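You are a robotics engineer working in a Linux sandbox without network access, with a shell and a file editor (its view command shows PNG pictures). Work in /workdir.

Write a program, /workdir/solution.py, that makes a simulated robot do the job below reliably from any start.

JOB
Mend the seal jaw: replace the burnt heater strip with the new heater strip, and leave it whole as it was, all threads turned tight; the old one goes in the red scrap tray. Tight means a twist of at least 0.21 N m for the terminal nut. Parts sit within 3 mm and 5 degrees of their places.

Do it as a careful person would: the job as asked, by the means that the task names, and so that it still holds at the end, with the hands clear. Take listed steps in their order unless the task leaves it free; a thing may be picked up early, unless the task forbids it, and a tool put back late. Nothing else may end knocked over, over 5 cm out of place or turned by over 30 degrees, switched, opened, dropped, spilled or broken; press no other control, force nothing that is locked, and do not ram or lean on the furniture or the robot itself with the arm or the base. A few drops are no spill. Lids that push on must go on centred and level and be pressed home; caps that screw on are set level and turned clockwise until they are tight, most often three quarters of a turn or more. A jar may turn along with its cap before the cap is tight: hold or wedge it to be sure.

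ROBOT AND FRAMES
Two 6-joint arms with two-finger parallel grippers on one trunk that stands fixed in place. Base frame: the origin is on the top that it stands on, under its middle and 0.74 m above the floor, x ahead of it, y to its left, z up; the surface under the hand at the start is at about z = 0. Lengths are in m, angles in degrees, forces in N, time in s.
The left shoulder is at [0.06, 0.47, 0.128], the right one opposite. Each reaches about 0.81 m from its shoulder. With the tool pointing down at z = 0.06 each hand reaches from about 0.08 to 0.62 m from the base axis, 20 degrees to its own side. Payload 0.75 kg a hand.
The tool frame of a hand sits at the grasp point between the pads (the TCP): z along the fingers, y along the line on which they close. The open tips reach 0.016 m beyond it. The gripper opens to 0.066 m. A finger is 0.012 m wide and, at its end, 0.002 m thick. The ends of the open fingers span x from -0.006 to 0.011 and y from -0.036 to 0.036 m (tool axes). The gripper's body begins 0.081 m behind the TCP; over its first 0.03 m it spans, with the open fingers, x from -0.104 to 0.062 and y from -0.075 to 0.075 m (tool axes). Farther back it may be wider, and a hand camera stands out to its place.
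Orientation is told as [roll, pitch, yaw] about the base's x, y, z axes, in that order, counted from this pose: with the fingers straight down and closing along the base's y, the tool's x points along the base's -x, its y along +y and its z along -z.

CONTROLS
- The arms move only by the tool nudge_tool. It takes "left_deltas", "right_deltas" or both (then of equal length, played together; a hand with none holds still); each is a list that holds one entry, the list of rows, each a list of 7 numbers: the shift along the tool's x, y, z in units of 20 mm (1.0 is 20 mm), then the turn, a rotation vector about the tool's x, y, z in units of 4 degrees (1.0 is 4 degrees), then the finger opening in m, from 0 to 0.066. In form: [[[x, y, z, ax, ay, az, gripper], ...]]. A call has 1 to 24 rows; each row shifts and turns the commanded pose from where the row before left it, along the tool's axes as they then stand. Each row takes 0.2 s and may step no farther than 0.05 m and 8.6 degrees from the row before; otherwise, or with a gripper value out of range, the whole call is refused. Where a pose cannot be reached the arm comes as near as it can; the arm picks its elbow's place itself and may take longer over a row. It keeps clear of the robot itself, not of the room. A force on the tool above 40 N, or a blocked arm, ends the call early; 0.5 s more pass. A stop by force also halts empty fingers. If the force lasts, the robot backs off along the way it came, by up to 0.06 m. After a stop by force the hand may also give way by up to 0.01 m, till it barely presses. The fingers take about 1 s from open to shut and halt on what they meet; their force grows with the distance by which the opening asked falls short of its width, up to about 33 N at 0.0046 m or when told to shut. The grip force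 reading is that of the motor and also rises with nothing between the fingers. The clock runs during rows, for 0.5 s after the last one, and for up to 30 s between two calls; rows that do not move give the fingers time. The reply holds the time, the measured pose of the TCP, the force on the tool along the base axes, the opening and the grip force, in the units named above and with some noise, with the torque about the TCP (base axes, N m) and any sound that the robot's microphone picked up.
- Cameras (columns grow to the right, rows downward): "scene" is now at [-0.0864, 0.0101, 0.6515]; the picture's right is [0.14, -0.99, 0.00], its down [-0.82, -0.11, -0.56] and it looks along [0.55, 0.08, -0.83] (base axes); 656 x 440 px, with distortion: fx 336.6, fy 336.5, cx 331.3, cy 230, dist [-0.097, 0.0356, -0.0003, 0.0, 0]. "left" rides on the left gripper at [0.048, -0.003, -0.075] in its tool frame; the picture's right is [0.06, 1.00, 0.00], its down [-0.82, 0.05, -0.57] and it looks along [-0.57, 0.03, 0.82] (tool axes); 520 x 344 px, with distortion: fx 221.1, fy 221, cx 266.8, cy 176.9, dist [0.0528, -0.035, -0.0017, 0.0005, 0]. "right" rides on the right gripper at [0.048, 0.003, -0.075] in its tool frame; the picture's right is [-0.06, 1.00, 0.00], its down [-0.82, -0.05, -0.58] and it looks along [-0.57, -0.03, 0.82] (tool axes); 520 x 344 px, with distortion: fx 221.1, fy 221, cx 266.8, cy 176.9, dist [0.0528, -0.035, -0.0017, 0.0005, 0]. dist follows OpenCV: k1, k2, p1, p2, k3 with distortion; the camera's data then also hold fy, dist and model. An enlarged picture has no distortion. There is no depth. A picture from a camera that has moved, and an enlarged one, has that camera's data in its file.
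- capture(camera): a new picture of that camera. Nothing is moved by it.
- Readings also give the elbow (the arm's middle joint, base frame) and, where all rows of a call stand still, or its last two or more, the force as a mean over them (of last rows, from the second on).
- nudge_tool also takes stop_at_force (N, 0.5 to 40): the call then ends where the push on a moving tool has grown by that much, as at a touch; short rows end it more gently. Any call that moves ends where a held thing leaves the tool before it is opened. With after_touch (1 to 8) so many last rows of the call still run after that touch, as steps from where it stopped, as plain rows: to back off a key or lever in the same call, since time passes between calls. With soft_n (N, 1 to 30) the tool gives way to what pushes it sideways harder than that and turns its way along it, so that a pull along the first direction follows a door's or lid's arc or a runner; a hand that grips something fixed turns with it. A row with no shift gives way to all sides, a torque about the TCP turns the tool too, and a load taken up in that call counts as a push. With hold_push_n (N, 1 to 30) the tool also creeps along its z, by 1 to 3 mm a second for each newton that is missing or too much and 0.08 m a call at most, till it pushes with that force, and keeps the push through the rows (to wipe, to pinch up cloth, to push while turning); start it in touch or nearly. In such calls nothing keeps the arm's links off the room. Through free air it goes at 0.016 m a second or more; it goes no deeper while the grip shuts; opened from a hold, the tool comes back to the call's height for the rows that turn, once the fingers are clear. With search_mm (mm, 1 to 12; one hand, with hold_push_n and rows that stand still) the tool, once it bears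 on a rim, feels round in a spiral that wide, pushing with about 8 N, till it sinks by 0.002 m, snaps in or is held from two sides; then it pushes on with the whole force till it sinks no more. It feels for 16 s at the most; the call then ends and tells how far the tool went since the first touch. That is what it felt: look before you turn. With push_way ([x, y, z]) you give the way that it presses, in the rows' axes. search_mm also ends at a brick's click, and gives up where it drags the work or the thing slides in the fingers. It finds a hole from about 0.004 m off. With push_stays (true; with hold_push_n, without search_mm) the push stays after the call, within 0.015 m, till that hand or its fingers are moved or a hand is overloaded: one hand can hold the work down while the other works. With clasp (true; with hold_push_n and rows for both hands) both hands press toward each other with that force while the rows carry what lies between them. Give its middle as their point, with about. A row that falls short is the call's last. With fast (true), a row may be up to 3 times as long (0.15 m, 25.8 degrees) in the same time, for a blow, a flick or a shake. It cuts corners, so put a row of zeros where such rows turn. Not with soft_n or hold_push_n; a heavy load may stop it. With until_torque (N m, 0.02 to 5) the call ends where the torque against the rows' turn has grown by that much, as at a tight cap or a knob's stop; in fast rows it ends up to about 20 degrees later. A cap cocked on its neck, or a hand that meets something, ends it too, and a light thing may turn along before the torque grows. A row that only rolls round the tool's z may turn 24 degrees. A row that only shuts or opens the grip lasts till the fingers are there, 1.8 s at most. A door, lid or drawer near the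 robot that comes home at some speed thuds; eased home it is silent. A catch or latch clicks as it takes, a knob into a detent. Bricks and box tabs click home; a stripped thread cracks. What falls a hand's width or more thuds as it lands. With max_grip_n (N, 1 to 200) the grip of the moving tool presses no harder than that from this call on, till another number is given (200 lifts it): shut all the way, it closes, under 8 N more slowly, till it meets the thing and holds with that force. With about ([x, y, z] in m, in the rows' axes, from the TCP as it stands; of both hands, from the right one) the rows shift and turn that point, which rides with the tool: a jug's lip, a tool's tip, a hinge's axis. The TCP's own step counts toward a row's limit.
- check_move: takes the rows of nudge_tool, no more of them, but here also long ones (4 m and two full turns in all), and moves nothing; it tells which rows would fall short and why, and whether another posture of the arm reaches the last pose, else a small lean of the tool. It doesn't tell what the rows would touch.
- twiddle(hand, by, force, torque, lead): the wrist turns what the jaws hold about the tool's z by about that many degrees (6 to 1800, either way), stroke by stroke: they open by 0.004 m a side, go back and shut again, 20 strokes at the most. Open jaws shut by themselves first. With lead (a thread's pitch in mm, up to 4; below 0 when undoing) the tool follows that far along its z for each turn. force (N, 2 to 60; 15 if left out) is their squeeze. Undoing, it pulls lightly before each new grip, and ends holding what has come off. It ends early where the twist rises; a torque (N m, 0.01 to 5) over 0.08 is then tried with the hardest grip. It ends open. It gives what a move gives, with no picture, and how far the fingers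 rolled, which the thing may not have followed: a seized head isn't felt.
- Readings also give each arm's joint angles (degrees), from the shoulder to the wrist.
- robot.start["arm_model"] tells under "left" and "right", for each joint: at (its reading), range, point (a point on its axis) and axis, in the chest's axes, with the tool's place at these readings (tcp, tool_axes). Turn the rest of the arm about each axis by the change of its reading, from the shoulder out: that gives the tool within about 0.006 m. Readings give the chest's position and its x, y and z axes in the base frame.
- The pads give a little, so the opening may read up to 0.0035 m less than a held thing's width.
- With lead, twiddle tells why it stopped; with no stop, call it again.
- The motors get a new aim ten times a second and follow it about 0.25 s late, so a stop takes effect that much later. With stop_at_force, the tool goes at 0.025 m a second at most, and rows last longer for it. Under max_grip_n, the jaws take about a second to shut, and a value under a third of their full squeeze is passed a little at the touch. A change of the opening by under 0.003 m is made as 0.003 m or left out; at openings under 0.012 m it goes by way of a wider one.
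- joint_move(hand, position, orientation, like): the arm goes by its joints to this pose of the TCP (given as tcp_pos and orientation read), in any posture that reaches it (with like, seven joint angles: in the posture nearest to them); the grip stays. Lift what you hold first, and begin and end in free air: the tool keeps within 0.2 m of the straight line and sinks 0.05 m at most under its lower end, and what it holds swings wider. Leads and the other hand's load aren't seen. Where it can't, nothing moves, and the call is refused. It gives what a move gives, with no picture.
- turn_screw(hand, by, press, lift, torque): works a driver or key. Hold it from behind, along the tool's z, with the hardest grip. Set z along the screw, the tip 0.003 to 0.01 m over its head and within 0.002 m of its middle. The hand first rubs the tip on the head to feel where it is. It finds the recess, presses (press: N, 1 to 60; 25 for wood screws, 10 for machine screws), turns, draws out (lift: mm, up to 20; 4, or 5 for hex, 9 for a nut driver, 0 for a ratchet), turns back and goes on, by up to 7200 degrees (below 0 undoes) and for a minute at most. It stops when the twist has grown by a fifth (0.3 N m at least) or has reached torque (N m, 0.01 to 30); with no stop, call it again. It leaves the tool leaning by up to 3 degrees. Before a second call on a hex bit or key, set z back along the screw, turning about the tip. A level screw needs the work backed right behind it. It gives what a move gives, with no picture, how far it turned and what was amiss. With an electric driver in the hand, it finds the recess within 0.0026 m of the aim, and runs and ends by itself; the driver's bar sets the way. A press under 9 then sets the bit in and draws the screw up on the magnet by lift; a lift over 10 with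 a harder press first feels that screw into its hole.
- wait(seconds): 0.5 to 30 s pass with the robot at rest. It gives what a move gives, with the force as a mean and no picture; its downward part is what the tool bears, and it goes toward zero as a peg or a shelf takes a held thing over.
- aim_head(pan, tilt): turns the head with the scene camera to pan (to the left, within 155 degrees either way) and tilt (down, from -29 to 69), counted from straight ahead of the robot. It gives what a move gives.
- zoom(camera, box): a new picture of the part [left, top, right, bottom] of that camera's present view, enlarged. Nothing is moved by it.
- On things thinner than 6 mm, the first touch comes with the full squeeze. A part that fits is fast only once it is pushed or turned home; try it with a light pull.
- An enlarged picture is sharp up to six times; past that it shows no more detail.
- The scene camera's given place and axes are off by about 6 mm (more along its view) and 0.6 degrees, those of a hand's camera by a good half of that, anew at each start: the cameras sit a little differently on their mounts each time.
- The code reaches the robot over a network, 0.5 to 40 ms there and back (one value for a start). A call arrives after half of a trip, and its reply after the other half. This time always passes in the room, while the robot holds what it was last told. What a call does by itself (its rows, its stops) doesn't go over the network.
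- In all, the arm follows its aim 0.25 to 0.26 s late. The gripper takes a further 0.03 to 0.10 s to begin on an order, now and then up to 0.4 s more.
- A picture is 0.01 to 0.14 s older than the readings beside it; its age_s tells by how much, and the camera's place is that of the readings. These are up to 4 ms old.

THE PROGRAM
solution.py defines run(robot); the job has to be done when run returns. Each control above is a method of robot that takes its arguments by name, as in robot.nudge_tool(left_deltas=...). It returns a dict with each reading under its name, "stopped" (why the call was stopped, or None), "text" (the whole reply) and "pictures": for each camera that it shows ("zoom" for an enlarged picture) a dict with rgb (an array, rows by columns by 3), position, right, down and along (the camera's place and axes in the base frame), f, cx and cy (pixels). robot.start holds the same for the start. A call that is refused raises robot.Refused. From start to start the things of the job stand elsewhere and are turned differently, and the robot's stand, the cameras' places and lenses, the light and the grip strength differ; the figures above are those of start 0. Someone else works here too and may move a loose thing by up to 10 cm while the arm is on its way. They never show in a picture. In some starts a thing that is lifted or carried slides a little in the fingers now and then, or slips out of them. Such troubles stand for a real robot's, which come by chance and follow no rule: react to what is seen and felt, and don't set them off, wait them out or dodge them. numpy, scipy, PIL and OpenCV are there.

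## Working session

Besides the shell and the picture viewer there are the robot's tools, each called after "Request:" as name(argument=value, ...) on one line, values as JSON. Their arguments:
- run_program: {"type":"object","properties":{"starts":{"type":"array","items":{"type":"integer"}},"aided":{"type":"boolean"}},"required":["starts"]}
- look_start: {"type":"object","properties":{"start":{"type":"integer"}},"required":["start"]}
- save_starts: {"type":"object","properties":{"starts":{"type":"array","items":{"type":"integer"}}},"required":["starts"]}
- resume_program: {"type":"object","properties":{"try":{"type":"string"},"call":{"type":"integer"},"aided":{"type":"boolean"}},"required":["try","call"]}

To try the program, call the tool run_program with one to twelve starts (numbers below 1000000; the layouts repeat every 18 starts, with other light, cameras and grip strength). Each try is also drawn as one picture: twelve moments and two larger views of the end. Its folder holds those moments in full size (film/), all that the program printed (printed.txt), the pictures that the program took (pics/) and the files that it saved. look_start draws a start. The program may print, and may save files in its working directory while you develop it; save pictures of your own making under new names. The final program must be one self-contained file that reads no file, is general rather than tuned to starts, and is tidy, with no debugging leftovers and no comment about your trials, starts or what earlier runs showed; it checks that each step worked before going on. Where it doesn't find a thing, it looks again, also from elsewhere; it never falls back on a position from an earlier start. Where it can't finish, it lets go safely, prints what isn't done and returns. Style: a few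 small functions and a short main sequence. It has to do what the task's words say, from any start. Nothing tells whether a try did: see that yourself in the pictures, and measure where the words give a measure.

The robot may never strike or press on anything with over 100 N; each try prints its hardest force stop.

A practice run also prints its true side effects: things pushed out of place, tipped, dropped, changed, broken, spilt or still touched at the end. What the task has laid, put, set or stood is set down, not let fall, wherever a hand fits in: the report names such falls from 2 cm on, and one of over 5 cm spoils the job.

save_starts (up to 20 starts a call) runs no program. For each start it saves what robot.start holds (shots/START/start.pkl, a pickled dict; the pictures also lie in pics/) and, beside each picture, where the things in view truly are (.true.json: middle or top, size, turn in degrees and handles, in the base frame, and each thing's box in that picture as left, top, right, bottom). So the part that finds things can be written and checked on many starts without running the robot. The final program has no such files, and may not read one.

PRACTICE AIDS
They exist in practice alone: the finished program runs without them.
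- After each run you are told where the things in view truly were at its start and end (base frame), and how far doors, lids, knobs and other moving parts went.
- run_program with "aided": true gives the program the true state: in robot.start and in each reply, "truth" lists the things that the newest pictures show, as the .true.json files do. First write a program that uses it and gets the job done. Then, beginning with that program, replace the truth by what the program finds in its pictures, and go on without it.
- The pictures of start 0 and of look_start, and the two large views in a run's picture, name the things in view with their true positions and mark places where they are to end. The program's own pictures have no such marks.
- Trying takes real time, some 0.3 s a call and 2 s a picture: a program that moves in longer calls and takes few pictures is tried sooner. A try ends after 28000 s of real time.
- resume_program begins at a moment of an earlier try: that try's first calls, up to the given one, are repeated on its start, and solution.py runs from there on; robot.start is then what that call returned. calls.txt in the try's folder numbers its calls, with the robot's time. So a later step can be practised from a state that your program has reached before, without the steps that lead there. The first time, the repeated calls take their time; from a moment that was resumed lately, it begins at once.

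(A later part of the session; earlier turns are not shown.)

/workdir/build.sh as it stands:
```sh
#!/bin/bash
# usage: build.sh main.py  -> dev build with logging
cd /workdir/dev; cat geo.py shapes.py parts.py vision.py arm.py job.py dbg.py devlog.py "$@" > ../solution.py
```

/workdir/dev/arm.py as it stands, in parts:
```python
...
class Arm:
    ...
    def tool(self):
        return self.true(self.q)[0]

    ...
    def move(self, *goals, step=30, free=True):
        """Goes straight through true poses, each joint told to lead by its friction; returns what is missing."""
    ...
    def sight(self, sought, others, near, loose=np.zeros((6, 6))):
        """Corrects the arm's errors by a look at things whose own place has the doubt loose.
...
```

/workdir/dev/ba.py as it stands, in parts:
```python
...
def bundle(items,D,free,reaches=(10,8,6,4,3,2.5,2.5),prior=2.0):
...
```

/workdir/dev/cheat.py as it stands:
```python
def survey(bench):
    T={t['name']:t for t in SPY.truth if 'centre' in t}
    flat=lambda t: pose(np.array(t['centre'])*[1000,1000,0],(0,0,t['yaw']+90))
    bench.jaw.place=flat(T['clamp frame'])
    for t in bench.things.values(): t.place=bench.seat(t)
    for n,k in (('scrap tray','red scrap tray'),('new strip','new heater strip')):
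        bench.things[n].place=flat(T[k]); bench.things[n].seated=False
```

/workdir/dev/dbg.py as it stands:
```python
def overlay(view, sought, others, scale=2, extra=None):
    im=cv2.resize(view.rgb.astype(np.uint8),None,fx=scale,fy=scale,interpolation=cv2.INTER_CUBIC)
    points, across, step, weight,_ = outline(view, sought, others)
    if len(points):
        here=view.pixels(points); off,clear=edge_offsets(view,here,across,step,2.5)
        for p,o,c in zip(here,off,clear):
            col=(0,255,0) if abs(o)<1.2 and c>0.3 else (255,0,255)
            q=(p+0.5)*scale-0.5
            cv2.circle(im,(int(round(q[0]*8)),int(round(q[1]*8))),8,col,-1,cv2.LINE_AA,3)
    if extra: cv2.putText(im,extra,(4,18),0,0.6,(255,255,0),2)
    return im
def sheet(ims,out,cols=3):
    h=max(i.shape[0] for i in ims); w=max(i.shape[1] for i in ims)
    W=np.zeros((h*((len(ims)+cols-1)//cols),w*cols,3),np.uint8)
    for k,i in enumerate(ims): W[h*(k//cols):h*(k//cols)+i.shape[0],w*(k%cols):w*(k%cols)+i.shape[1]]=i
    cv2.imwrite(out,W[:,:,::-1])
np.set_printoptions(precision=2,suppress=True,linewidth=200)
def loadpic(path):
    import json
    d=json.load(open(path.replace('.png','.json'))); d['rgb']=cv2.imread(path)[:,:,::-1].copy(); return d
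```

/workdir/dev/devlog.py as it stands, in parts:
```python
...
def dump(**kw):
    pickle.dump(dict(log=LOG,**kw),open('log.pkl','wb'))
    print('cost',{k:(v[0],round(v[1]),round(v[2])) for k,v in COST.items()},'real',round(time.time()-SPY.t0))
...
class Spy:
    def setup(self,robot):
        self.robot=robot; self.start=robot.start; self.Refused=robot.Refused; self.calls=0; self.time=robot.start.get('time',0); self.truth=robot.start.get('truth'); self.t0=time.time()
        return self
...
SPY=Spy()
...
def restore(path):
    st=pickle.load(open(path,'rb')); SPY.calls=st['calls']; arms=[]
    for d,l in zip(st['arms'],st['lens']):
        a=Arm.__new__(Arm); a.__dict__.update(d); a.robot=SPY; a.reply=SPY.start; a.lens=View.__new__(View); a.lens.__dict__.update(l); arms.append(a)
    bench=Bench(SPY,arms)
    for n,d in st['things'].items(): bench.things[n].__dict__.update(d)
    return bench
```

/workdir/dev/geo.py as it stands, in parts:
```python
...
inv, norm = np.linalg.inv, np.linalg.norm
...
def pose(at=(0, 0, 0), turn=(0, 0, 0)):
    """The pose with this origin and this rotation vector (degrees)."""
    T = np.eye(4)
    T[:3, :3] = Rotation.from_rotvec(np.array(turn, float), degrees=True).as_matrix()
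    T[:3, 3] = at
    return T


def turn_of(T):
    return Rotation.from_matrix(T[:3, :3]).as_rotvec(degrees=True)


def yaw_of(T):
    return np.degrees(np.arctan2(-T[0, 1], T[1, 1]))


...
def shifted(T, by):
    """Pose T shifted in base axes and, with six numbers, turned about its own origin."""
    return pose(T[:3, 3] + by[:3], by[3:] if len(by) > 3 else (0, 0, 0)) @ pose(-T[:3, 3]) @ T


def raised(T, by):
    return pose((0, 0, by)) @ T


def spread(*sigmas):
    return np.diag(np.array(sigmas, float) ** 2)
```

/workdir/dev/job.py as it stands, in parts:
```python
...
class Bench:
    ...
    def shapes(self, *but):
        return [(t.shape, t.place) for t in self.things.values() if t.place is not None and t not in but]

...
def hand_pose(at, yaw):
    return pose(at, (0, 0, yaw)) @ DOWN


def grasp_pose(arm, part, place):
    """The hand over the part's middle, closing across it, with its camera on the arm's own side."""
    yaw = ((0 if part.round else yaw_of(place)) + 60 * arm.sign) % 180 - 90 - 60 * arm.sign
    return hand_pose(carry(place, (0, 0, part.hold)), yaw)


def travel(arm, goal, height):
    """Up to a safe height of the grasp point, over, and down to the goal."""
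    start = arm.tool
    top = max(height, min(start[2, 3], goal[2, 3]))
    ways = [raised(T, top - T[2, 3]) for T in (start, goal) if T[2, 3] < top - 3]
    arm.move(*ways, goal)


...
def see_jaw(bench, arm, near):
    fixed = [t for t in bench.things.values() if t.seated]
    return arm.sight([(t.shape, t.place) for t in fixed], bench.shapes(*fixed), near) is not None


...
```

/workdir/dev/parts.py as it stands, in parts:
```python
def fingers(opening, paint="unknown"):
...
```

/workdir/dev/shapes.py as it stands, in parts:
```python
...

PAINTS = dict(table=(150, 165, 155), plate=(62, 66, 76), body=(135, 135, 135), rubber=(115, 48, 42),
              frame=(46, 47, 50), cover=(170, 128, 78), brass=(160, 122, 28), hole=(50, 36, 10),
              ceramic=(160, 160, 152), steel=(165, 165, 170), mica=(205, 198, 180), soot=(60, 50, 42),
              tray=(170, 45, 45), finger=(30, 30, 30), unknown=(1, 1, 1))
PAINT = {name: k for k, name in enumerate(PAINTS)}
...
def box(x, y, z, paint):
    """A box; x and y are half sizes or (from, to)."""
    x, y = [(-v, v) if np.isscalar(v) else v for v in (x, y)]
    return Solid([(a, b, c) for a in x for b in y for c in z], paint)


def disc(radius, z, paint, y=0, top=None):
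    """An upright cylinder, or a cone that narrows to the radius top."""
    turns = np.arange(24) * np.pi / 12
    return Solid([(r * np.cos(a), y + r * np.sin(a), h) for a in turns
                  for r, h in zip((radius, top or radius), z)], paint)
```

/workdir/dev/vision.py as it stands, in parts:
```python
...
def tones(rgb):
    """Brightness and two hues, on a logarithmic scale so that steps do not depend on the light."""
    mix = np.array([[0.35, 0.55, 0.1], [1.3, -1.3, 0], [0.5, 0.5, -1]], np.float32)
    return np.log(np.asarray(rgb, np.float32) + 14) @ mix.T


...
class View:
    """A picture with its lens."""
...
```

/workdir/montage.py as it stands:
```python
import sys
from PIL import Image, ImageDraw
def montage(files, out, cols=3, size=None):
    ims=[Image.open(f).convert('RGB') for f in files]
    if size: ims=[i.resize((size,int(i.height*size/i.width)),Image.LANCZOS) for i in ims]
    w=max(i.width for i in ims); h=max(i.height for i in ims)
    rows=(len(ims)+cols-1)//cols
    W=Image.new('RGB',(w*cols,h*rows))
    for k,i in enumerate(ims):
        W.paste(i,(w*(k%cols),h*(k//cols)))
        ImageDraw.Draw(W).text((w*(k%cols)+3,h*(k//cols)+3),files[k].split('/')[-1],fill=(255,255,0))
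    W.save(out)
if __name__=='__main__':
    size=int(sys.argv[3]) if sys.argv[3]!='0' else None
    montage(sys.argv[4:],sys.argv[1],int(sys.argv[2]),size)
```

Request:
run_program(starts=[4], aided=true)

```text
start 4: the program ran to its end; ended at 304 s after 162 calls; force stops 0; side effects: none; picture: runs/010_start4/film.png
truly, at the start (base frame, m): new heater strip middle [0.311, -0.311, 0.005], turned -165.0 degrees; seal cover middle [0.25, -0.05, 0.047], turned -90.0 degrees; clamp frame middle [0.25, -0.05, 0.05], turned -90.0 degrees; terminal nut middle [0.25, 0.05, 0.073], turned -90.0 degrees; terminal nut middle [0.25, -0.15, 0.073], turned -90.0 degrees; red scrap tray top [0.36, 0.23, 0.004], turned -90.0 degrees; red scrap tray middle [0.36, 0.23, 0.015], turned -90.0 degrees; leaflet middle [0.58, -0.176, 0.133], turned -93.0 degrees
truly, at the end (base frame, m): new heater strip middle [0.311, -0.311, 0.005], turned -165.0 degrees; seal cover middle [0.158, -0.054, 0.011], turned -100.0 degrees; clamp frame middle [0.345, -0.075, 0.004], turned -90.0 degrees; ceramic bush middle [0.181, 0.12, 0.006], turned -90.0 degrees; ceramic bush middle [0.306, -0.234, 0.006], turned -90.0 degrees; terminal nut middle [0.162, 0.075, 0.008], turned -88.0 degrees; terminal nut middle [0.161, -0.181, 0.008], turned 87.0 degrees; burnt heater strip middle [0.25, -0.05, 0.041], turned -90.0 degrees; red scrap tray top [0.36, 0.23, 0.004], turned -90.0 degrees; red scrap tray middle [0.36, 0.23, 0.015], turned -90.0 degrees; leaflet middle [0.58, -0.176, 0.133], turned -93.0 degrees
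== 52 t=132.5 left nut parked
== 69 t=149.6 left bush parked
== 105 t=249.7 right nut parked
== 123 t=267.4 right bush parked
== 140 t=285.1 frame parked
== 162 t=303.7 cover parked
cost {'nudge_tool': (107, 312, 301), 'capture': (26, 24, 0), 'zoom': (26, 13, 0), 'joint_move': (3, 2, 2)} real 372
```

```bash
cd /workdir; grep -v "^stroke [1-9] " runs/010_start4/notes.txt | cut -c1-220 | sed 's/ sd .*//'
```

```text
cover [155. -50.]
frame [345. -75.]
left bush [180. 120.]
left nut [160.  75.]
right bush [ 305. -235.]
right nut [ 160. -180.]
True [ 47.78  -1.14 -73.71]
True [ 41.     1.29 -68.74]
  [9] t=9.2 BASE+BURNT+COVER+FRAME+B share 0.81 x [-7.45 -2.06  1.63 -1.5   2.69  1.95]
  [12] t=11.8 BASE+BURNT+COVER+FRAME+B share 0.85 x [ 0.2   0.49 -0.   -0.11  0.14  0.  ]
stroke 0 27.599999999999998 [ 0.65  0.77 19.06]
stroke 10 27.599999999999998 [ 0.6   0.57 24.57]
stroke 11 27.599999999999998 [ 0.61  0.87 25.18]
stroke 12 27.599999999999998 [ 0.73  0.56 26.09]
stroke 13 27.900000000000002 [ 0.85  0.75 28.01]
stroke 14 27.900000000000002 [ 0.87  0.54 28.92]
stroke 15 27.900000000000002 [ 0.46 -0.09 29.54]
stroke 16 27.900000000000002 [ 0.69  0.71 29.96]
  [46] t=125.9 NUT share 0.83 x [-0.15  1.   -5.31  0.93 -0.87 -0.  ]
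held [ 0.75 -0.73 23.8 ] [ -1.08   0.2  -90.03] [('terminal nut', [0.251, 0.052, 0.091], -90.0, 1), ('terminal nut', [0.25, -0.15, 0.073], -90.0, 0)]
down left nut [-1.46  0.31 -1.83 -0.06  0.42  0.18] 27.900000000000002
  [52] t=132.5 NUT share 0.67 x [ 1.5  -0.55 -0.05  0.05 -0.1   0.04]
[160.5   74.63  -0.  ] [('terminal nut', [0.162, 0.075, 0.008], -88.0, 0), ('terminal nut', [0.25, -0.15, 0.073], -90.0, 0)]
== 52 t=132.5 left nut parked
  [55] t=135.3 BASE+BURNT+COVER+FRAME+B share 0.88 x [-1.14 -0.25  0.37 -0.01 -0.02 -0.1 ]
  [58] t=137.8 BASE+BURNT+COVER+FRAME+B share 0.89 x [-0.03  0.51  0.17 -0.16 -0.15  0.08]
shut left bush 16.1 [ 1.15 -0.71 -0.83 -0.17 -0.05  0.12]
lifted 16.1 [-0.24  0.58  1.55 -0.23  0.08 -0.08]
  [63] t=142.9 BUSH share 0.90 x [ 0.28  0.03 -0.84  0.55 -0.28 -0.  ]
held [ 0.79 -0.88 18.  ] [ -0.74   0.38 -89.88] [('ceramic bush', [0.251, 0.049, 0.093], -90.0, 0), ('ceramic bush', [0.25, -0.15, 0.06], -90.0, 0)]
down left bush [-0.87  0.15 -1.47  0.16  0.19 -0.27] 16.1
  [69] t=149.6 BUSH share 1.00 x [ 0.71 -0.92 -0.46  0.   -0.02  0.02]
[180.34 119.46  -0.01] [('ceramic bush', [0.181, 0.12, 0.006], -90.0, 0), ('ceramic bush', [0.25, -0.15, 0.06], -90.0, 0)]
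== 69 t=149.6 left bush parked
  [73] t=158.0 BASE+BURNT+COVER+FRAME+B share 0.90 x [-1.71  2.94  2.19  1.33  0.09  1.78]
  [76] t=160.5 BASE+BURNT+COVER+FRAME+B share 0.89 x [-0.03  0.08 -0.7   0.05 -0.05  0.01]
stroke 0 27.599999999999998 [-0.55 -0.91 18.91]
stroke 10 27.900000000000002 [-0.82 -0.8  24.29]
stroke 11 27.900000000000002 [-0.72 -0.19 25.08]
stroke 12 27.900000000000002 [-0.91 -0.19 26.57]
  [99] t=242.4 NUT share 0.99 x [ 0.6   0.43 -2.76 -1.06  0.83 -0.  ]
held [ 0.07 -0.67 21.24] [ 0.23  1.49 89.93] [('terminal nut', [0.162, 0.075, 0.008], -88.0, 0), ('terminal nut', [0.251, -0.15, 0.094], 85.0, 0)]
down right nut [-1.5   1.24 -2.05 -0.15  0.31  0.25] 27.900000000000002
  [105] t=249.7 NUT share 0.91 x [ 1.32 -1.41 -0.39 -0.19 -0.05 -0.04]
[ 160.57 -180.35    0.  ] [('terminal nut', [0.162, 0.075, 0.008], -88.0, 0), ('terminal nut', [0.161, -0.181, 0.008], 87.0, 0)]
== 105 t=249.7 right nut parked
  [108] t=252.4 BASE+BURNT+COVER+FRAME+B share 0.87 x [-0.59  0.96  0.75  0.26 -0.02  0.05]
  [111] t=254.7 BASE+BURNT+COVER+FRAME+B share 0.90 x [-0.19 -0.24 -0.57 -0.2  -0.   -0.02]
shut right bush 16.1 [ 0.01  0.21  0.48 -0.07 -0.19 -0.12]
lifted 16.1 [-0.3  -1.01 -0.77 -0.08  0.03  0.07]
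  [117] t=260.6 BUSH share 1.00 x [ 0.72  0.52 -0.88 -0.93  0.63 -0.  ]
held [-0.34 -0.64 19.37] [ 0.04  1.31 89.88] [('ceramic bush', [0.181, 0.12, 0.006], -90.0, 0), ('ceramic bush', [0.251, -0.149, 0.095], -90.0, 0)]
down right bush [-0.39 -0.65 -1.82 -0.31  0.07 -0.01] 16.1
  [123] t=267.4 BUSH share 1.00 x [ 0.64  1.41 -0.34  0.02 -0.01  0.03]
[ 305.34 -234.33   -0.01] [('ceramic bush', [0.181, 0.12, 0.006], -90.0, 0), ('ceramic bush', [0.306, -0.234, 0.006], -90.0, 0)]
== 123 t=267.4 right bush parked
  [126] t=270.9 BASE+BURNT+COVER+FRAME share 1.00 x [ 1.15 -2.31 -0.03 -0.2   0.02 -0.01]
  [129] t=272.9 BASE+BURNT+COVER+FRAME share 0.95 x [ 0.19 -0.11 -0.37  0.05 -0.02 -0.02]
shut frame 43.1 [-0.17 -0.29 -0.58 -0.22  0.05 -0.  ]
lifted 43.1 [-0.46 -0.74  5.69  0.41  0.03 -0.03]
  [134] t=278.3 FRAME share 0.59 x [ 0.06  1.07 -1.28 -0.04  0.31  0.06]
held [-1.43 -0.25 17.69] [-0.35  0.07 89.94] [('clamp frame', [0.251, -0.05, 0.086], -90.0, 1)]
down frame [ 0.36 -0.57 -0.92  0.04 -0.03 -0.1 ] 43.1
  [140] t=285.1 FRAME share 0.73 x [-0.06  1.5  -1.15  0.12  0.06  0.09]
[345.22 -74.4   -0.01] [('clamp frame', [0.345, -0.075, 0.004], -90.0, 0)]
== 140 t=285.1 frame parked
  [143] t=288.0 BASE+BURNT+COVER share 0.84 x [ 0.69 -0.13  0.19  0.26  0.59 -0.1 ]
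  [146] t=289.9 BASE+BURNT+COVER share 0.87 x [-0.5  -0.11  0.07  0.04 -0.22  0.04]
shut cover 19.2 [ 0.26  0.25 -0.33 -0.14 -0.03 -0.01]
lifted 19.2 [-0.21  0.83  3.96  0.52 -0.04  0.04]
  [153] t=297.1 COVER share 1.00 x [ 0.42  0.56 -0.6   0.12  0.19 -0.24]
held [-0.38 -0.14 28.27] [-0.38 -0.03 90.23] [('seal cover', [0.251, -0.051, 0.095], -90.0, 1)]
!! 154 ['time: 299.0', "right hand out of reach, approached as far as the arm can: row 5 (row 5: the arm would meet the robot's body; short by 0.006 m and 0.0 degrees)", "right joints allow a turn about the tool's z of: 
!! 156 ['time: 300.5', "right hand out of reach, approached as far as the arm can: row 1 (row 1: the arm would meet the robot's body; short by 0.008 m and 0.0 degrees)", "right joints allow a turn about the tool's z of: 
down cover [ -1.59   1.6  -77.52   0.39  -0.42  -0.1 ] 19.2
!! 159 ['time: 302.9', "right hand out of reach, approached as far as the arm can: row 1 (row 1: the arm would meet the robot's body; short by 0.023 m and 1.0 degrees)", "right joints allow a turn about the tool's z of: 
  [162] t=303.7 COVER share 0.08 x [ 1.69  5.8   5.38  1.03 -0.24 -0.39]
[155. -50.   0.] [('seal cover', [0.158, -0.054, 0.011], -100.0, 0)]
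== 162 t=303.7 cover parked
```

```bash
cd /workdir; grep '!! 154' runs/010_start4/notes.txt; cd runs/010_start4/pics; python3 /workdir/montage.py /workdir/pics/m.png 4 400 $(for k in 107 108 125 126 133 134 139 140 142 143 152 153; do ls ${k}_*.png; done) ; cd ..; ls pics | sed -n '1,200p' | grep png | tr '\n' ' '
```

```text
!! 154 ['time: 299.0', "right hand out of reach, approached as far as the arm can: row 5 (row 5: the arm would meet the robot's body; short by 0.006 m and 0.0 degrees)", "right joints allow a turn about the tool's z of: [190.0, -160.0]"]
000_left.png 000_right.png 000_scene.png 002_left.png 003_zoom.png 006_right.png 007_zoom.png 009_left.png 010_zoom.png 013_left.png 014_zoom.png 065_left.png 066_zoom.png 072_left.png 073_zoom.png 075_left.png 076_zoom.png 079_left.png 080_zoom.png 084_left.png 085_zoom.png 091_left.png 092_zoom.png 096_right.png 097_zoom.png 099_right.png 100_zoom.png 129_right.png 130_zoom.png 136_right.png 137_zoom.png 139_right.png 140_zoom.png 142_right.png 143_zoom.png 149_right.png 150_zoom.png 155_right.png 156_zoom.png 158_right.png 159_zoom.png 162_right.png 163_zoom.png 167_right.png 168_zoom.png 173_right.png 174_zoom.png 177_right.png 178_zoom.png 180_right.png 181_zoom.png 187_right.png 188_zoom.png 197_right.png 198_zoom.png ls: cannot access '107_*.png': No such file or directory
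ls: cannot access '108_*.png': No such file or directory
ls: cannot access '125_*.png': No such file or directory
ls: cannot access '126_*.png': No such file or directory
ls: cannot access '133_*.png': No such file or directory
ls: cannot access '134_*.png': No such file or directory
ls: cannot access '152_*.png': No such file or directory
ls: cannot access '153_*.png': No such file or directory
```

View /workdir/pics/m.png

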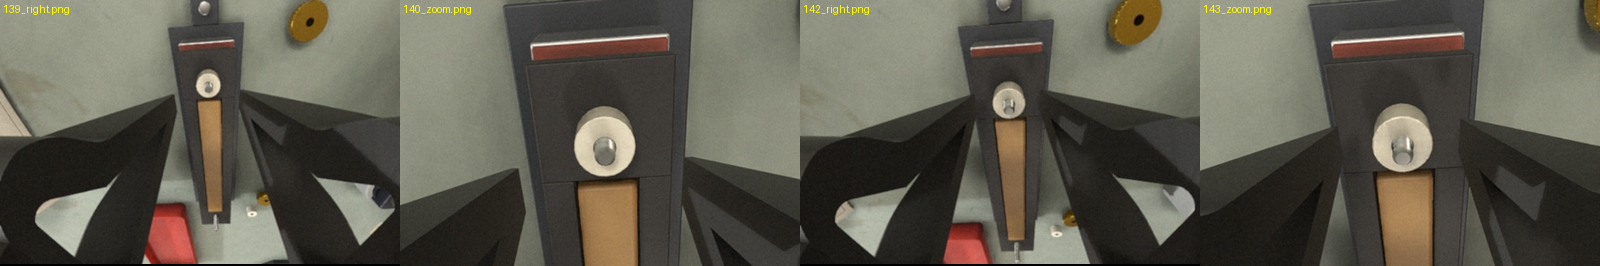

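```bash
cd /workdir/runs/010_start4/pics; python3 /workdir/montage.py /workdir/pics/m.png 3 520 158_* 162_* 167_* 173_* 177_* 180_* 187_* 197_* 140_zoom.png 2>&1 | tail -1;  python3 /workdir/montage.py /workdir/pics/m.png 3 520 {158,162,167,173,177,180,187,197,143}_*.png
```

```text
PIL.UnidentifiedImageError: cannot identify image file '158_right.json'
```

View /workdir/pics/m.png

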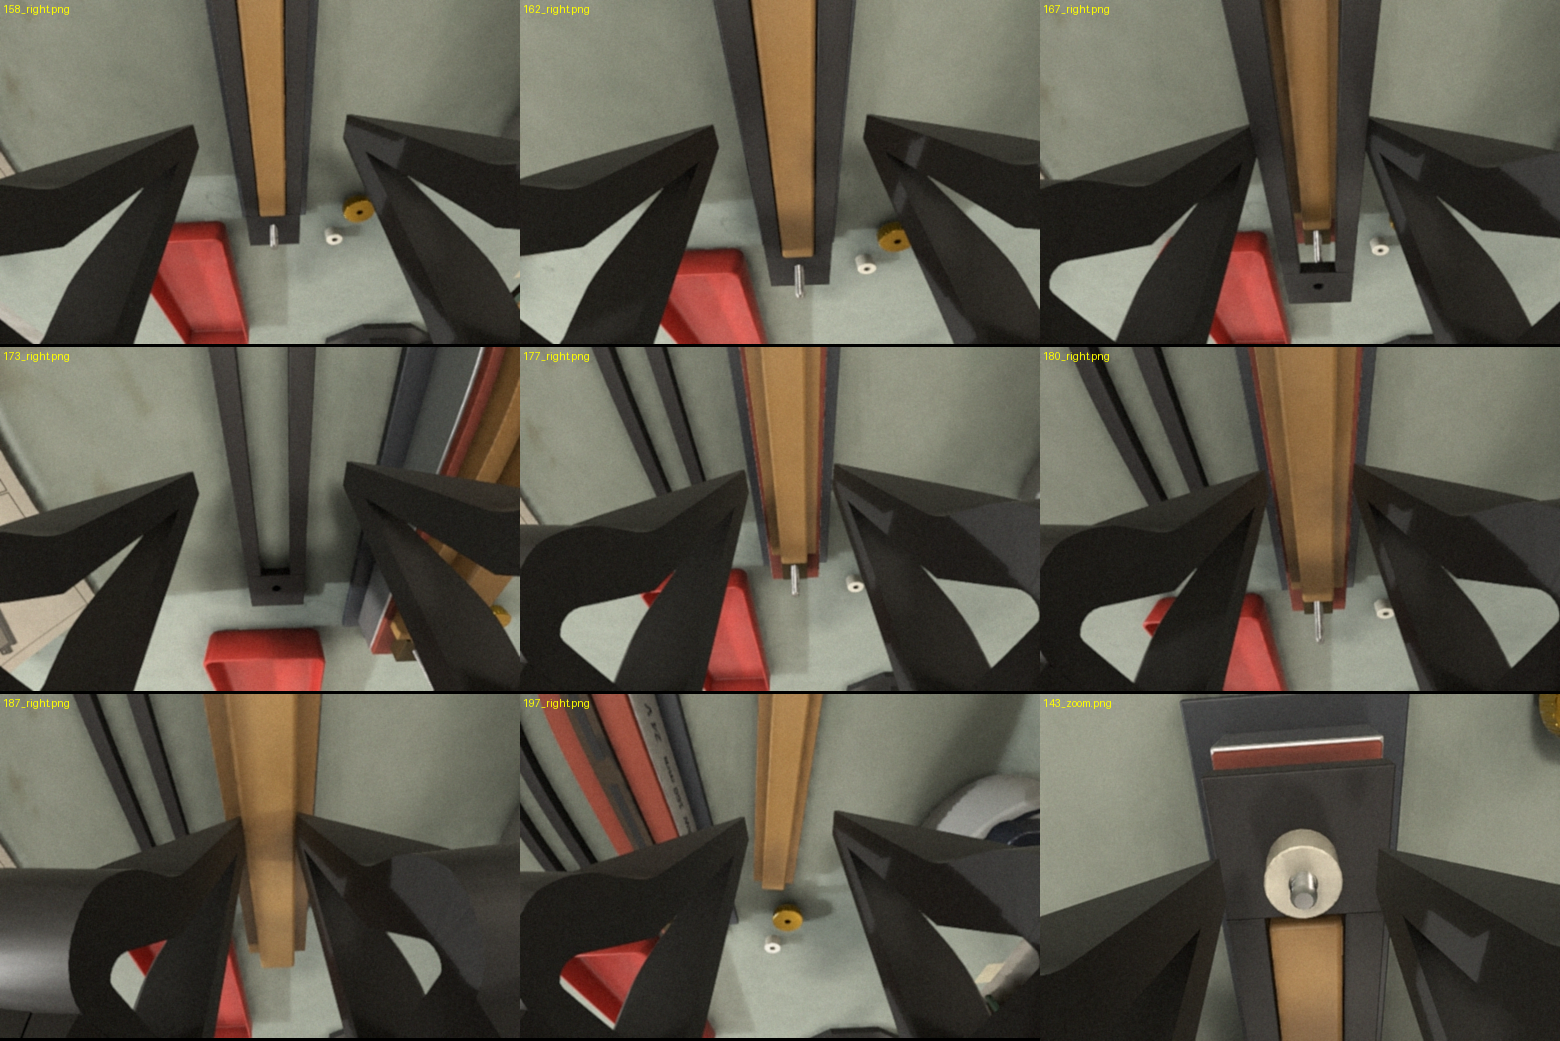

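```bash
cd /workdir/dev; cat > e4.py <<'E'
def run(robot):
    robot=SPY.setup(robot); bench=restore('/workdir/runs/010_start4/state162.pkl'); T=bench.things; L,R=bench.arms
    T['cover'].place=pose((158,-54,0),(0,0,-10)); J=bench.jaw.place[:3,3]
    try:
        R.grip=66; R.move(hand_pose((250,-120,150),90))
        def check(a,goals):
            steps=[inv(p)@q for p,q in zip([a.sent]+goals,goals)]
            return robot.check_move(**{a.side+'_deltas':[[np.r_[s[:3,3]/20,turn_of(s)/4,0.05].tolist() for s in steps]]})
        for x,y in ((150,-50),(150,-100),(170,0),(150,50)):
            r=check(R,[hand_pose((250,y,85),-80)]+[hand_pose((x,y,85),w) for w in range(-80,161,20)]); print(x,y,r['text'][:900],[k for k in r if k not in('text','truth')])
        for at,yaw,lean in (((0,-60,100),90,0),((0,-100,100),0,0),((0,-100,100),-45,0),((0,0,90),0,0),((-40,-100,60),0,35),((-30,-40,60),0,30),((0,40,95),90,0)):
            R.move(raised(R.tool,max(0,110-R.tool[2,3]))); R.move(shifted(hand_pose(J+at+[0,0,20],yaw),np.r_[0,0,0,0,-lean,0]))
            see_jaw(bench,R,J+[0,-100 if at[1]<-20 else 0,55])
        travel(R,hand_pose(J+[0,0,130],90),130)
        S=T['new strip']
        for dy,dyaw,z in ((0,0,50),(90,0,40),(90,90,40),(0,90,40)):
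            P=S.place@pose((0,dy,0)); G=grasp_pose(R,S,P); G=shifted(G,np.r_[0,0,z,0,0,dyaw*(-1 if yaw_of(G)>60 else 1)])
            travel(R,G,110); R.sight([(S.shape,S.place)],bench.shapes(S),P[:3,3],spread(1,1,.2,.1,.1,1))
    finally:
        dump()
E
cd ..; ./build.sh cheat.py e4.py
```

```text
(no output)
```

Request:
resume_program(try="010_start4", call=162, aided=true)

```text
start 4: the program ran to its end; ended at 350 s after 48 calls; force stops 0; side effects: none; picture: runs/011_start4/film.png
truly, at the start (base frame, m): new heater strip middle [0.311, -0.311, 0.005], turned -165.0 degrees; seal cover middle [0.25, -0.05, 0.047], turned -90.0 degrees; clamp frame middle [0.25, -0.05, 0.05], turned -90.0 degrees; terminal nut middle [0.25, 0.05, 0.073], turned -90.0 degrees; terminal nut middle [0.25, -0.15, 0.073], turned -90.0 degrees; red scrap tray top [0.36, 0.23, 0.004], turned -90.0 degrees; red scrap tray middle [0.36, 0.23, 0.015], turned -90.0 degrees; leaflet middle [0.58, -0.176, 0.133], turned -93.0 degrees
truly, at the end (base frame, m): new heater strip middle [0.283, -0.367, 0.005], turned -161.0 degrees; seal cover middle [0.158, -0.054, 0.011], turned -100.0 degrees; clamp frame middle [0.345, -0.075, 0.004], turned -90.0 degrees; ceramic bush middle [0.181, 0.12, 0.006], turned -90.0 degrees; ceramic bush middle [0.306, -0.234, 0.006], turned -90.0 degrees; terminal nut middle [0.162, 0.075, 0.008], turned -88.0 degrees; terminal nut middle [0.161, -0.181, 0.008], turned 87.0 degrees; burnt heater strip middle [0.25, -0.05, 0.041], turned -90.0 degrees; red scrap tray top [0.36, 0.23, 0.004], turned -90.0 degrees; leaflet middle [0.58, -0.176, 0.133], turned -93.0 degrees; red scrap tray middle [0.36, 0.23, 0.015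], turned -90.0 degrees
150 -50 right hand would fall short: row 2, 3, 4, 5, 6, 7, 8, 9, 10, 11, 12, 13, 14 (row 2: the arm would meet the robot's body; short by 0.008 m and 0.0 degrees; no clear posture reaches the last pose from here; it does with the tool turned by [-6.0, 14.0, 0.0] degrees about the base axes) ['stopped', 'right hand would fall short', 'pictures']
150 -100 every row is in reach ['stopped', 'every row is in reach', 'pictures']
170 0 every row is in reach ['stopped', 'every row is in reach', 'pictures']
150 50 right hand would fall short: row 2, 3, 4, 5, 6, 7, 8, 9, 10, 11, 12, 13, 14 (row 2: the arm would meet the robot's body; short by 0.031 m and 0.0 degrees; no clear posture reaches the last pose from here; it does with the tool turned by [5.0, 14.0, 0.0] degrees about the base axes) ['stopped', 'right hand would fall short', 'pictures']
cost {'nudge_tool': (20, 36, 45), 'check_move': (4, 5, 0), 'capture': (11, 11, 0), 'zoom': (11, 6, 0), 'joint_move': (2, 1, 1)} real 63
```

```bash
cd /workdir/runs/011_start4; cut -c1-170 notes.txt | sed 's/ sd .*//'; cd pics;  python3 /workdir/montage.py /workdir/pics/m.png 4 390 $(ls *.png | grep -v "^000" | head -14) $(ls *.png | tail -2)
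```

```text
  [171] t=308.0 BASE+BURNT share 0.79 x [ 0.2   1.25  0.73  0.41  0.27 -0.06]
  [175] t=313.5 BASE+BURNT share 0.74 x [-0.97 -0.17  1.3  -0.42  1.5   0.2 ]
  [179] t=317.4 BASE+BURNT share 0.75 x [-0.95  0.78 -1.21 -0.19 -0.19  0.12]
  [183] t=321.2 BASE+BURNT share 0.76 x [ 1.79  0.81  0.    0.17  0.95 -0.1 ]
!! 185 ['time: 324.7', "right hand out of reach, approached as far as the arm can: row 5 (row 5: the arm would meet the robot's body; short by 0.016 m and 5.0 degrees)", 
  [188] t=325.4 BASE+BURNT share 0.79 x [-1.64  1.27  1.05  0.47 -0.41  0.78]
!! 190 ['time: 327.8', "right hand out of reach, approached as far as the arm can: row 1 (row 1: the arm would meet the robot's body; short by 0.025 m and 3.0 degrees)", 
  [193] t=328.5 BASE+BURNT share 0.77 x [ 0.16 -0.04  0.39  0.11 -0.04  0.  ]
  [197] t=334.4 BASE+BURNT share 0.82 x [ 2.71 -1.88 -1.5  -0.06 -0.39 -0.78]
  [201] t=339.9 STRIP share 0.00 x [-0.03  0.15  0.02  0.01 -0.01  0.04]
  [204] t=342.7 STRIP share 0.00 x [-0.02  0.23  0.03  0.02 -0.01 -0.01]
  [207] t=347.3 STRIP share 0.00 x [-1.51 -1.09 -0.85 -0.13  0.22 -0.03]
  [210] t=350.1 STRIP share 0.00 x [-0.02  0.09  0.08  0.02  0.   -0.04]
```

View /workdir/pics/m.png

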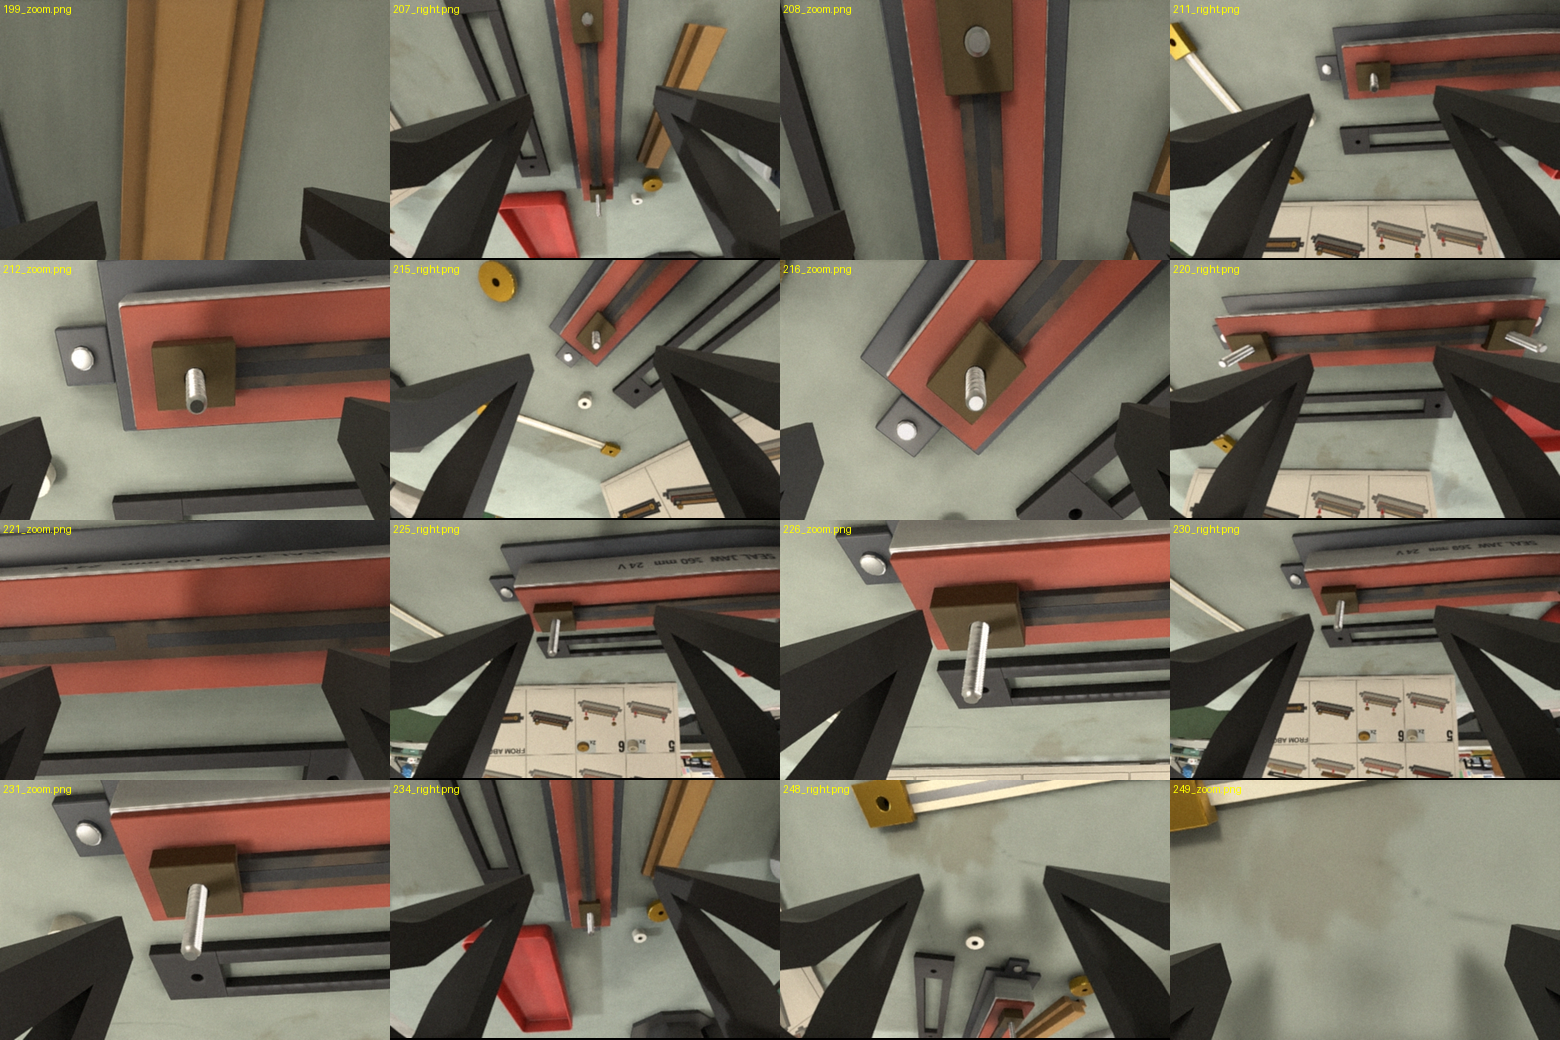

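```bash
cd /workdir; cat dev/ba.py dev/old/t4.py; python3 - <<'E'
import cv2
a=cv2.imread('/workdir/runs/011_start4/pics/226_zoom.png'); b=cv2.imread('/workdir/runs/011_start4/pics/208_zoom.png'); c=cv2.imread('/workdir/runs/011_start4/pics/248_right.png')
print(a.shape,b.shape)
import numpy as np
cv2.imwrite('/workdir/pics/m.png',np.hstack([cv2.resize(a[90:470,150:560],None,fx=1.6,fy=1.6,interpolation=cv2.INTER_CUBIC)[:600],cv2.resize(c[0:100,80:200],None,fx=6,fy=6,interpolation=cv2.INTER_CUBIC)]))
E
```

```text
# bundle adjustment of dimensions: items = list of dict(views, make(D)->list of (shape,T in own frame), T (cam<-own), others, pivot, spread)
from scipy.spatial import cKDTree
_Solid=Solid
class Solid(_Solid):
    def __init__(s,corners,paint):
        super().__init__(corners,paint); s.corners=np.array(corners,float)
        c=s.corners; on=(abs(c@s.planes[:,:3].T+s.planes[:,3])<1e-3).astype(int); W=[]
        for a,b in zip(*np.nonzero(np.triu(on@on.T>=2,1))):
            n=int(np.ceil(norm(c[b]-c[a])/2))
            for k in range(n):
                w=np.zeros(len(c)); w[a]=1-(k+.5)/n; w[b]=(k+.5)/n; W.append(w)
        s.W=np.array(W)
def lens(v,D):
    if not hasattr(v,'f0'): v.f0,v.c0,v.d0=v.f.copy(),v.centre.copy(),v.dist.copy()
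    g=lambda k:D.get('L_'+k,0)
    v.f=v.f0*(1+np.array([g('f'),g('f')+g('fy')])/100); v.centre=v.c0+np.array([g('cx'),g('cy')])*v.f0/100
    if v.d0[0]: v.dist=v.d0+np.array([g('k1'),g('k2'),0,0,0])/100
def bundle(items,D,free,reaches=(10,8,6,4,3,2.5,2.5),prior=2.0):
    D=dict(D)
    for reach in reaches:
        cache={}
        H=np.eye(len(free))/prior**2; g=np.zeros(len(free)); back=[]; res=[]
        for it in items:
            mk=it['make']
            if mk not in cache:
                S=mk(D); P=np.vstack([s.points for s in S]); dP=[]
                for k in free:
                    S2=mk({**D,k:D[k]+0.05}); dP.append((np.vstack([a.W@b.corners for a,b in zip(S,S2)])-P)/0.05)
                cache[mk]=(S,P,np.array(dP),cKDTree(P))
            S,P,dP,tree=cache[mk]; rows=[]
            for v in it['views']:
                lens(v,D)
                pts,across,step,weight,_=outline(v,[(S,it['T'])],it['others'])
                if len(pts)<5: continue
                idx=tree.query(carry(inv(it['T']),pts))[1]
                here,slope=slopes(v,pts,it['pivot'])
                off,clear=edge_offsets(v,here,across,step,reach)
                B=np.array([((v.pixels(pts+0.01*d[idx]@it['T'][:3,:3].T)-here)*across).sum(1)/0.01 for d in dP]).T
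                for j,k in enumerate(free):
                    if k.startswith('L_'):
                        if k=='L_bias': B[:,j]=np.sign(step[:,0])*(abs(step[:,0])>0.3); continue
                        lens(v,{**D,k:D[k]+1e-3}); B[:,j]=((v.pixels(pts)-here)*across).sum(1)/1e-3; lens(v,D)
                off=off-D.get('L_bias',0)*np.sign(step[:,0])*(abs(step[:,0])>0.3)
                rows.append(np.c_[np.einsum('ni,nij->nj',across,slope),B,off,weight*clear/(1+(off/(reach/2))**2)**2*0.5])
            if not rows: continue
            rows=np.vstack(rows); A,B,off,w=rows[:,:6],rows[:,6:-2],rows[:,-2],rows[:,-1]
            res.append(np.median(abs(off)))
            Ai=inv(A.T*w@A+np.diag(np.array(it['spread'],float)**-2)); AB=A.T*w@B
            H+=B.T*w@B-AB.T@Ai@AB; g+=B.T@(w*off)-AB.T@Ai@(A.T@(w*off)); back.append((it,Ai,AB,A.T@(w*off)))
        dd=np.linalg.solve(H,g)
        for k,x in zip(free,dd): D[k]+=x
        for it,Ai,AB,b in back:
            x=Ai@(b-AB@dd); it['T']=it['pivot']@pose(x[:3],x[3:])@inv(it['pivot'])@it['T']
    print(np.mean(res),{k:(round(float(D[k]),2),round(float(s),2)) for k,s in zip(free,np.sqrt(np.diag(inv(H))))})
    return D
__name__='x'
src=open('/workdir/dev/t2.py').read()
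exec(src[:src.index('items=[];')])
D=pickle.load(open('/workdir/dev/ba2.pkl','rb'))
D.update(L_f=0,L_fy=0,L_cx=0,L_cy=0,L_k1=0,L_k2=0,L_bias=0)
items=pickle.load(open('/workdir/dev/items1.pkl','rb'))
for it in items: it.update(views=[View(it['e']['pic'])],make=jaw,others=[(fingers(66),it['tool'])],pivot=it['tool']@pose([0,0,-100]),spread=[5,5,5,2.5,2.5,2.5])
free=[k for k in D if k not in ('fw','fl','fz')]
for GAMMA in (2.2,):
    D2=bundle(items,D,free,reaches=(3,2.5,2.5,2.5,2.5,2.5))
    D2=bundle(items,D,[k for k in free if k[:2]!='L_' or k=='L_bias'],reaches=(3,2.5,2.5,2.5,2.5,2.5))
pickle.dump([{k:v for k,v in it.items() if k in('T','e','run','i','J','tool')} for it in items],open('/workdir/dev/items2.pkl','wb'))
# edge profile
import collections
for it in items[3:4]+items[25:26]+items[47:48]+items[69:70]:
    v=it['views'][0]; pts,across,step,weight,paint=outline(v,[(jaw(D2),it['T'])],it['others'])
    m=(np.sort(paint,0)[0]==0)&(np.sort(paint,0)[1]==1); sg=np.sign(step[m,0])[:,None]
    here=v.pixels(pts[m]); t=np.arange(-5,5.1,.5)
    print(sample(v.rgb,here[:,None]+(across[m]*sg)[:,None]*t[:,None])[:,:,1].mean(0).round())
(347, 520, 3) (347, 520, 3)Traceback (most recent call last):
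  File "<stdin>", line 5, in <module>
    return _nx.concatenate(arrs, 1, dtype=dtype, casting=casting)
           ~~~~~~~~~~~~~~~^^^^^^^^^^^^^^^^^^^^^^^^^^^^^^^^^^^^^^^
ValueError: all the input array dimensions except for the concatenation axis must match exactly, but along dimension 0, the array at index 0 has size 411 and the array at index 1 has size 600
```

View /workdir/pics/m.png

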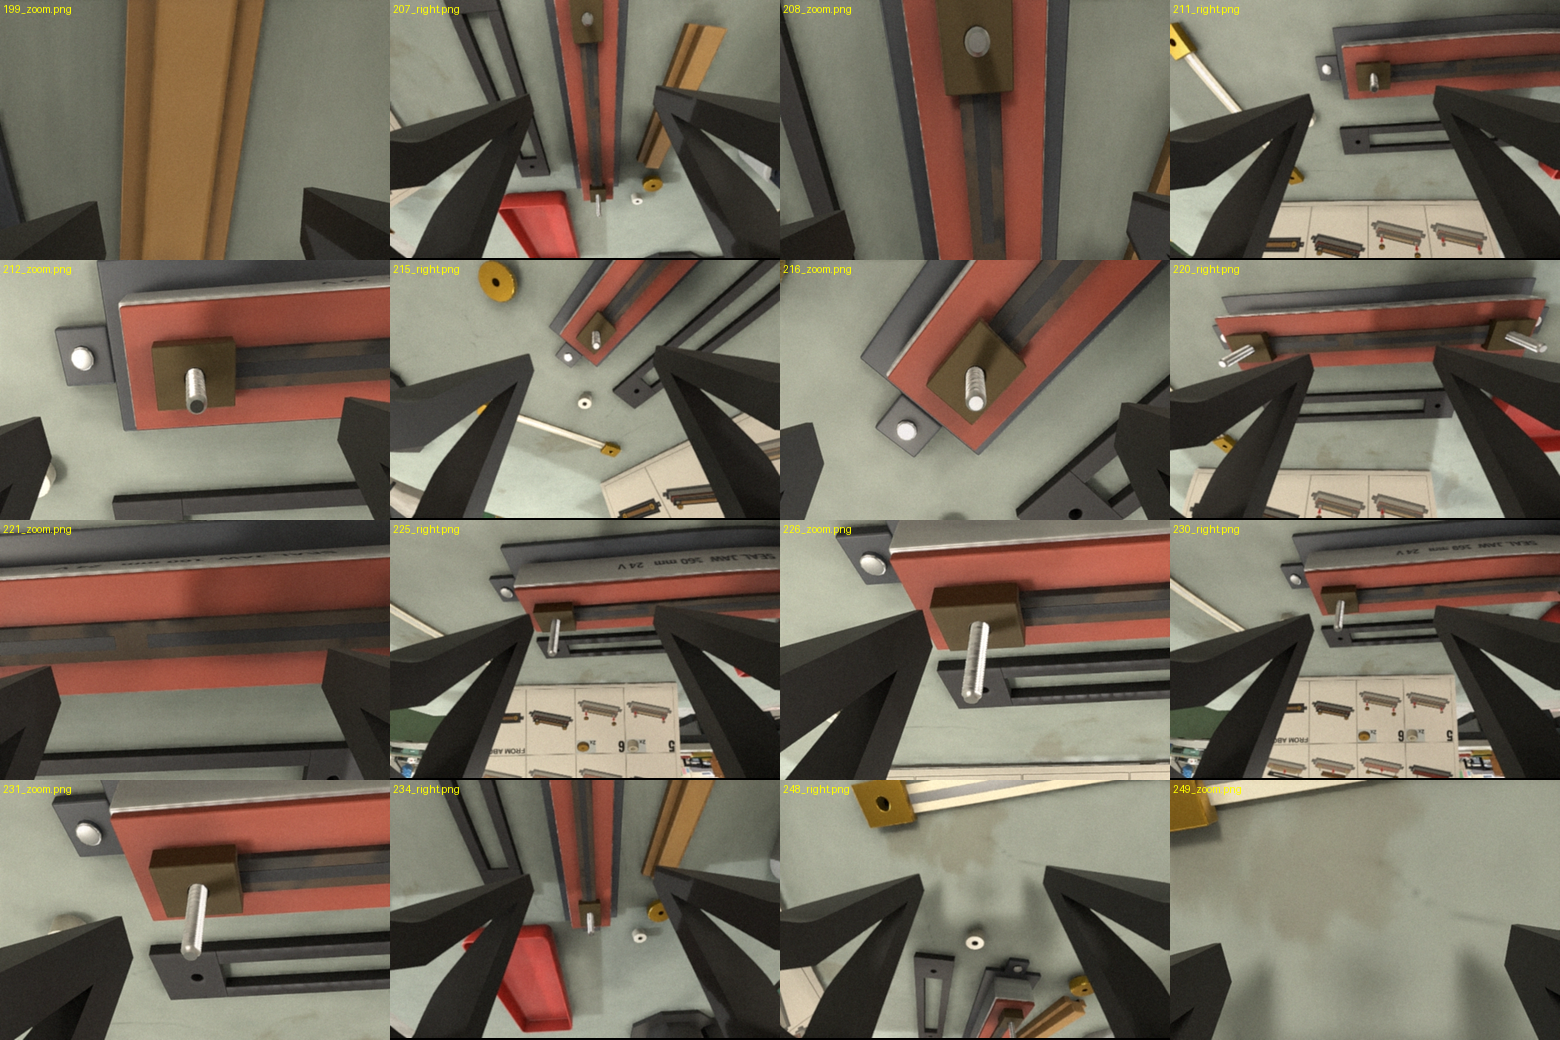

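```bash
cd /workdir/dev; sed -i 's/tray=(170, 45, 45)/tarnish=(66, 50, 26), tray=(170, 45, 45)/; s/soot=(60, 50, 42)/soot=(58, 54, 50)/; s/rubber=(115, 48, 42)/rubber=(145, 62, 50)/' shapes.py
cat > b1.py <<'E'
import pickle
for f in 'geo shapes parts vision dbg ba'.split(): exec(open(f'/workdir/dev/{f}.py').read())
log=pickle.load(open('/workdir/runs/011_start4/log.pkl','rb'))['log']
def mkview(d):
    v=View.__new__(View); v.__dict__.update(d); v.rgb=v.rgb.astype(np.float32); v.tones=tones(v.rgb); return v
D=dict(sr=3,sh=71,st=73,tr=2,mw=7,mh=5,bw=11,b0=86,b1=114,bh=10,sy=100,rw=22,rl=123.8,rz=36,bz=32.5,pw=34.4,pl=134.4,pz=6.5,tw=11.6,tl=155.6,tz=8.5,L_bias=0.3,bo=4.5,boy=146,boz=10.5)
def jaw(D):
    g=type('G',(),D)
    S=[box(g.pw,g.pl,(0,g.pz),'plate'),box(g.tw,g.tl,(0,g.tz),'plate'),box(g.rw,g.rl,(6.5,g.bz),'body'),box(g.rw,g.rl,(g.bz,g.rz),'rubber'),box(g.mw,90,(g.rz,g.rz+g.mh),'soot')]
    for y in (-1,1):
        S+=[disc(g.bo,(8.5,g.boz),'steel',g.boy*y),disc(g.sr,(36,g.sh),'steel',g.sy*y),disc(g.sr,(g.sh,g.st),'steel',g.sy*y,g.tr),box(g.bw,sorted((y*g.b0,y*g.b1)),(g.rz,g.rz+g.bh),'tarnish')]
    return S
items=[]
for e in log:
    if e['seen'][0][0][0]!='BASE': continue
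    tool=inv(e['mount'])
    items.append(dict(views=[mkview(v) for v in e['views']],make=jaw,T=e['M']@e['seen'][0][0][1],others=[(fingers(e['opening']),tool)],pivot=e['pivot'],spread=[3,3,3,2,2,2]))
D=bundle(items,D,[k for k in D if k not in('sy','rz')],reaches=(8,6,4,3,2.5,2.5,2.5))
S=jaw(D)
sheet([overlay(items[i]['views'][1],[(S,items[i]['T'])],items[i]['others'],1) for i in (0,1,4,5)],'/workdir/pics/m.png',2)
E
python3 b1.py
```

```text
0.2995966021475803 {'sr': (3.07, 0.04), 'sh': (70.2, 0.5), 'st': (72.65, 1.81), 'tr': (2.21, 0.68), 'mw': (6.89, 0.04), 'mh': (3.63, 0.1), 'bw': (10.82, 0.06), 'b0': (85.96, 0.09), 'b1': (113.49, 0.09), 'bh': (9.72, 0.13), 'rw': (21.85, 0.06), 'rl': (123.29, 0.12), 'bz': (31.65, 0.11), 'pw': (34.36, 0.11), 'pl': (133.68, 0.24), 'pz': (6.73, 0.36), 'tw': (11.45, 0.08), 'tl': (155.27, 0.28), 'tz': (6.72, 0.2), 'L_bias': (0.25, 0.06), 'bo': (4.46, 0.07), 'boy': (145.66, 0.23), 'boz': (9.75, 0.24)}
```

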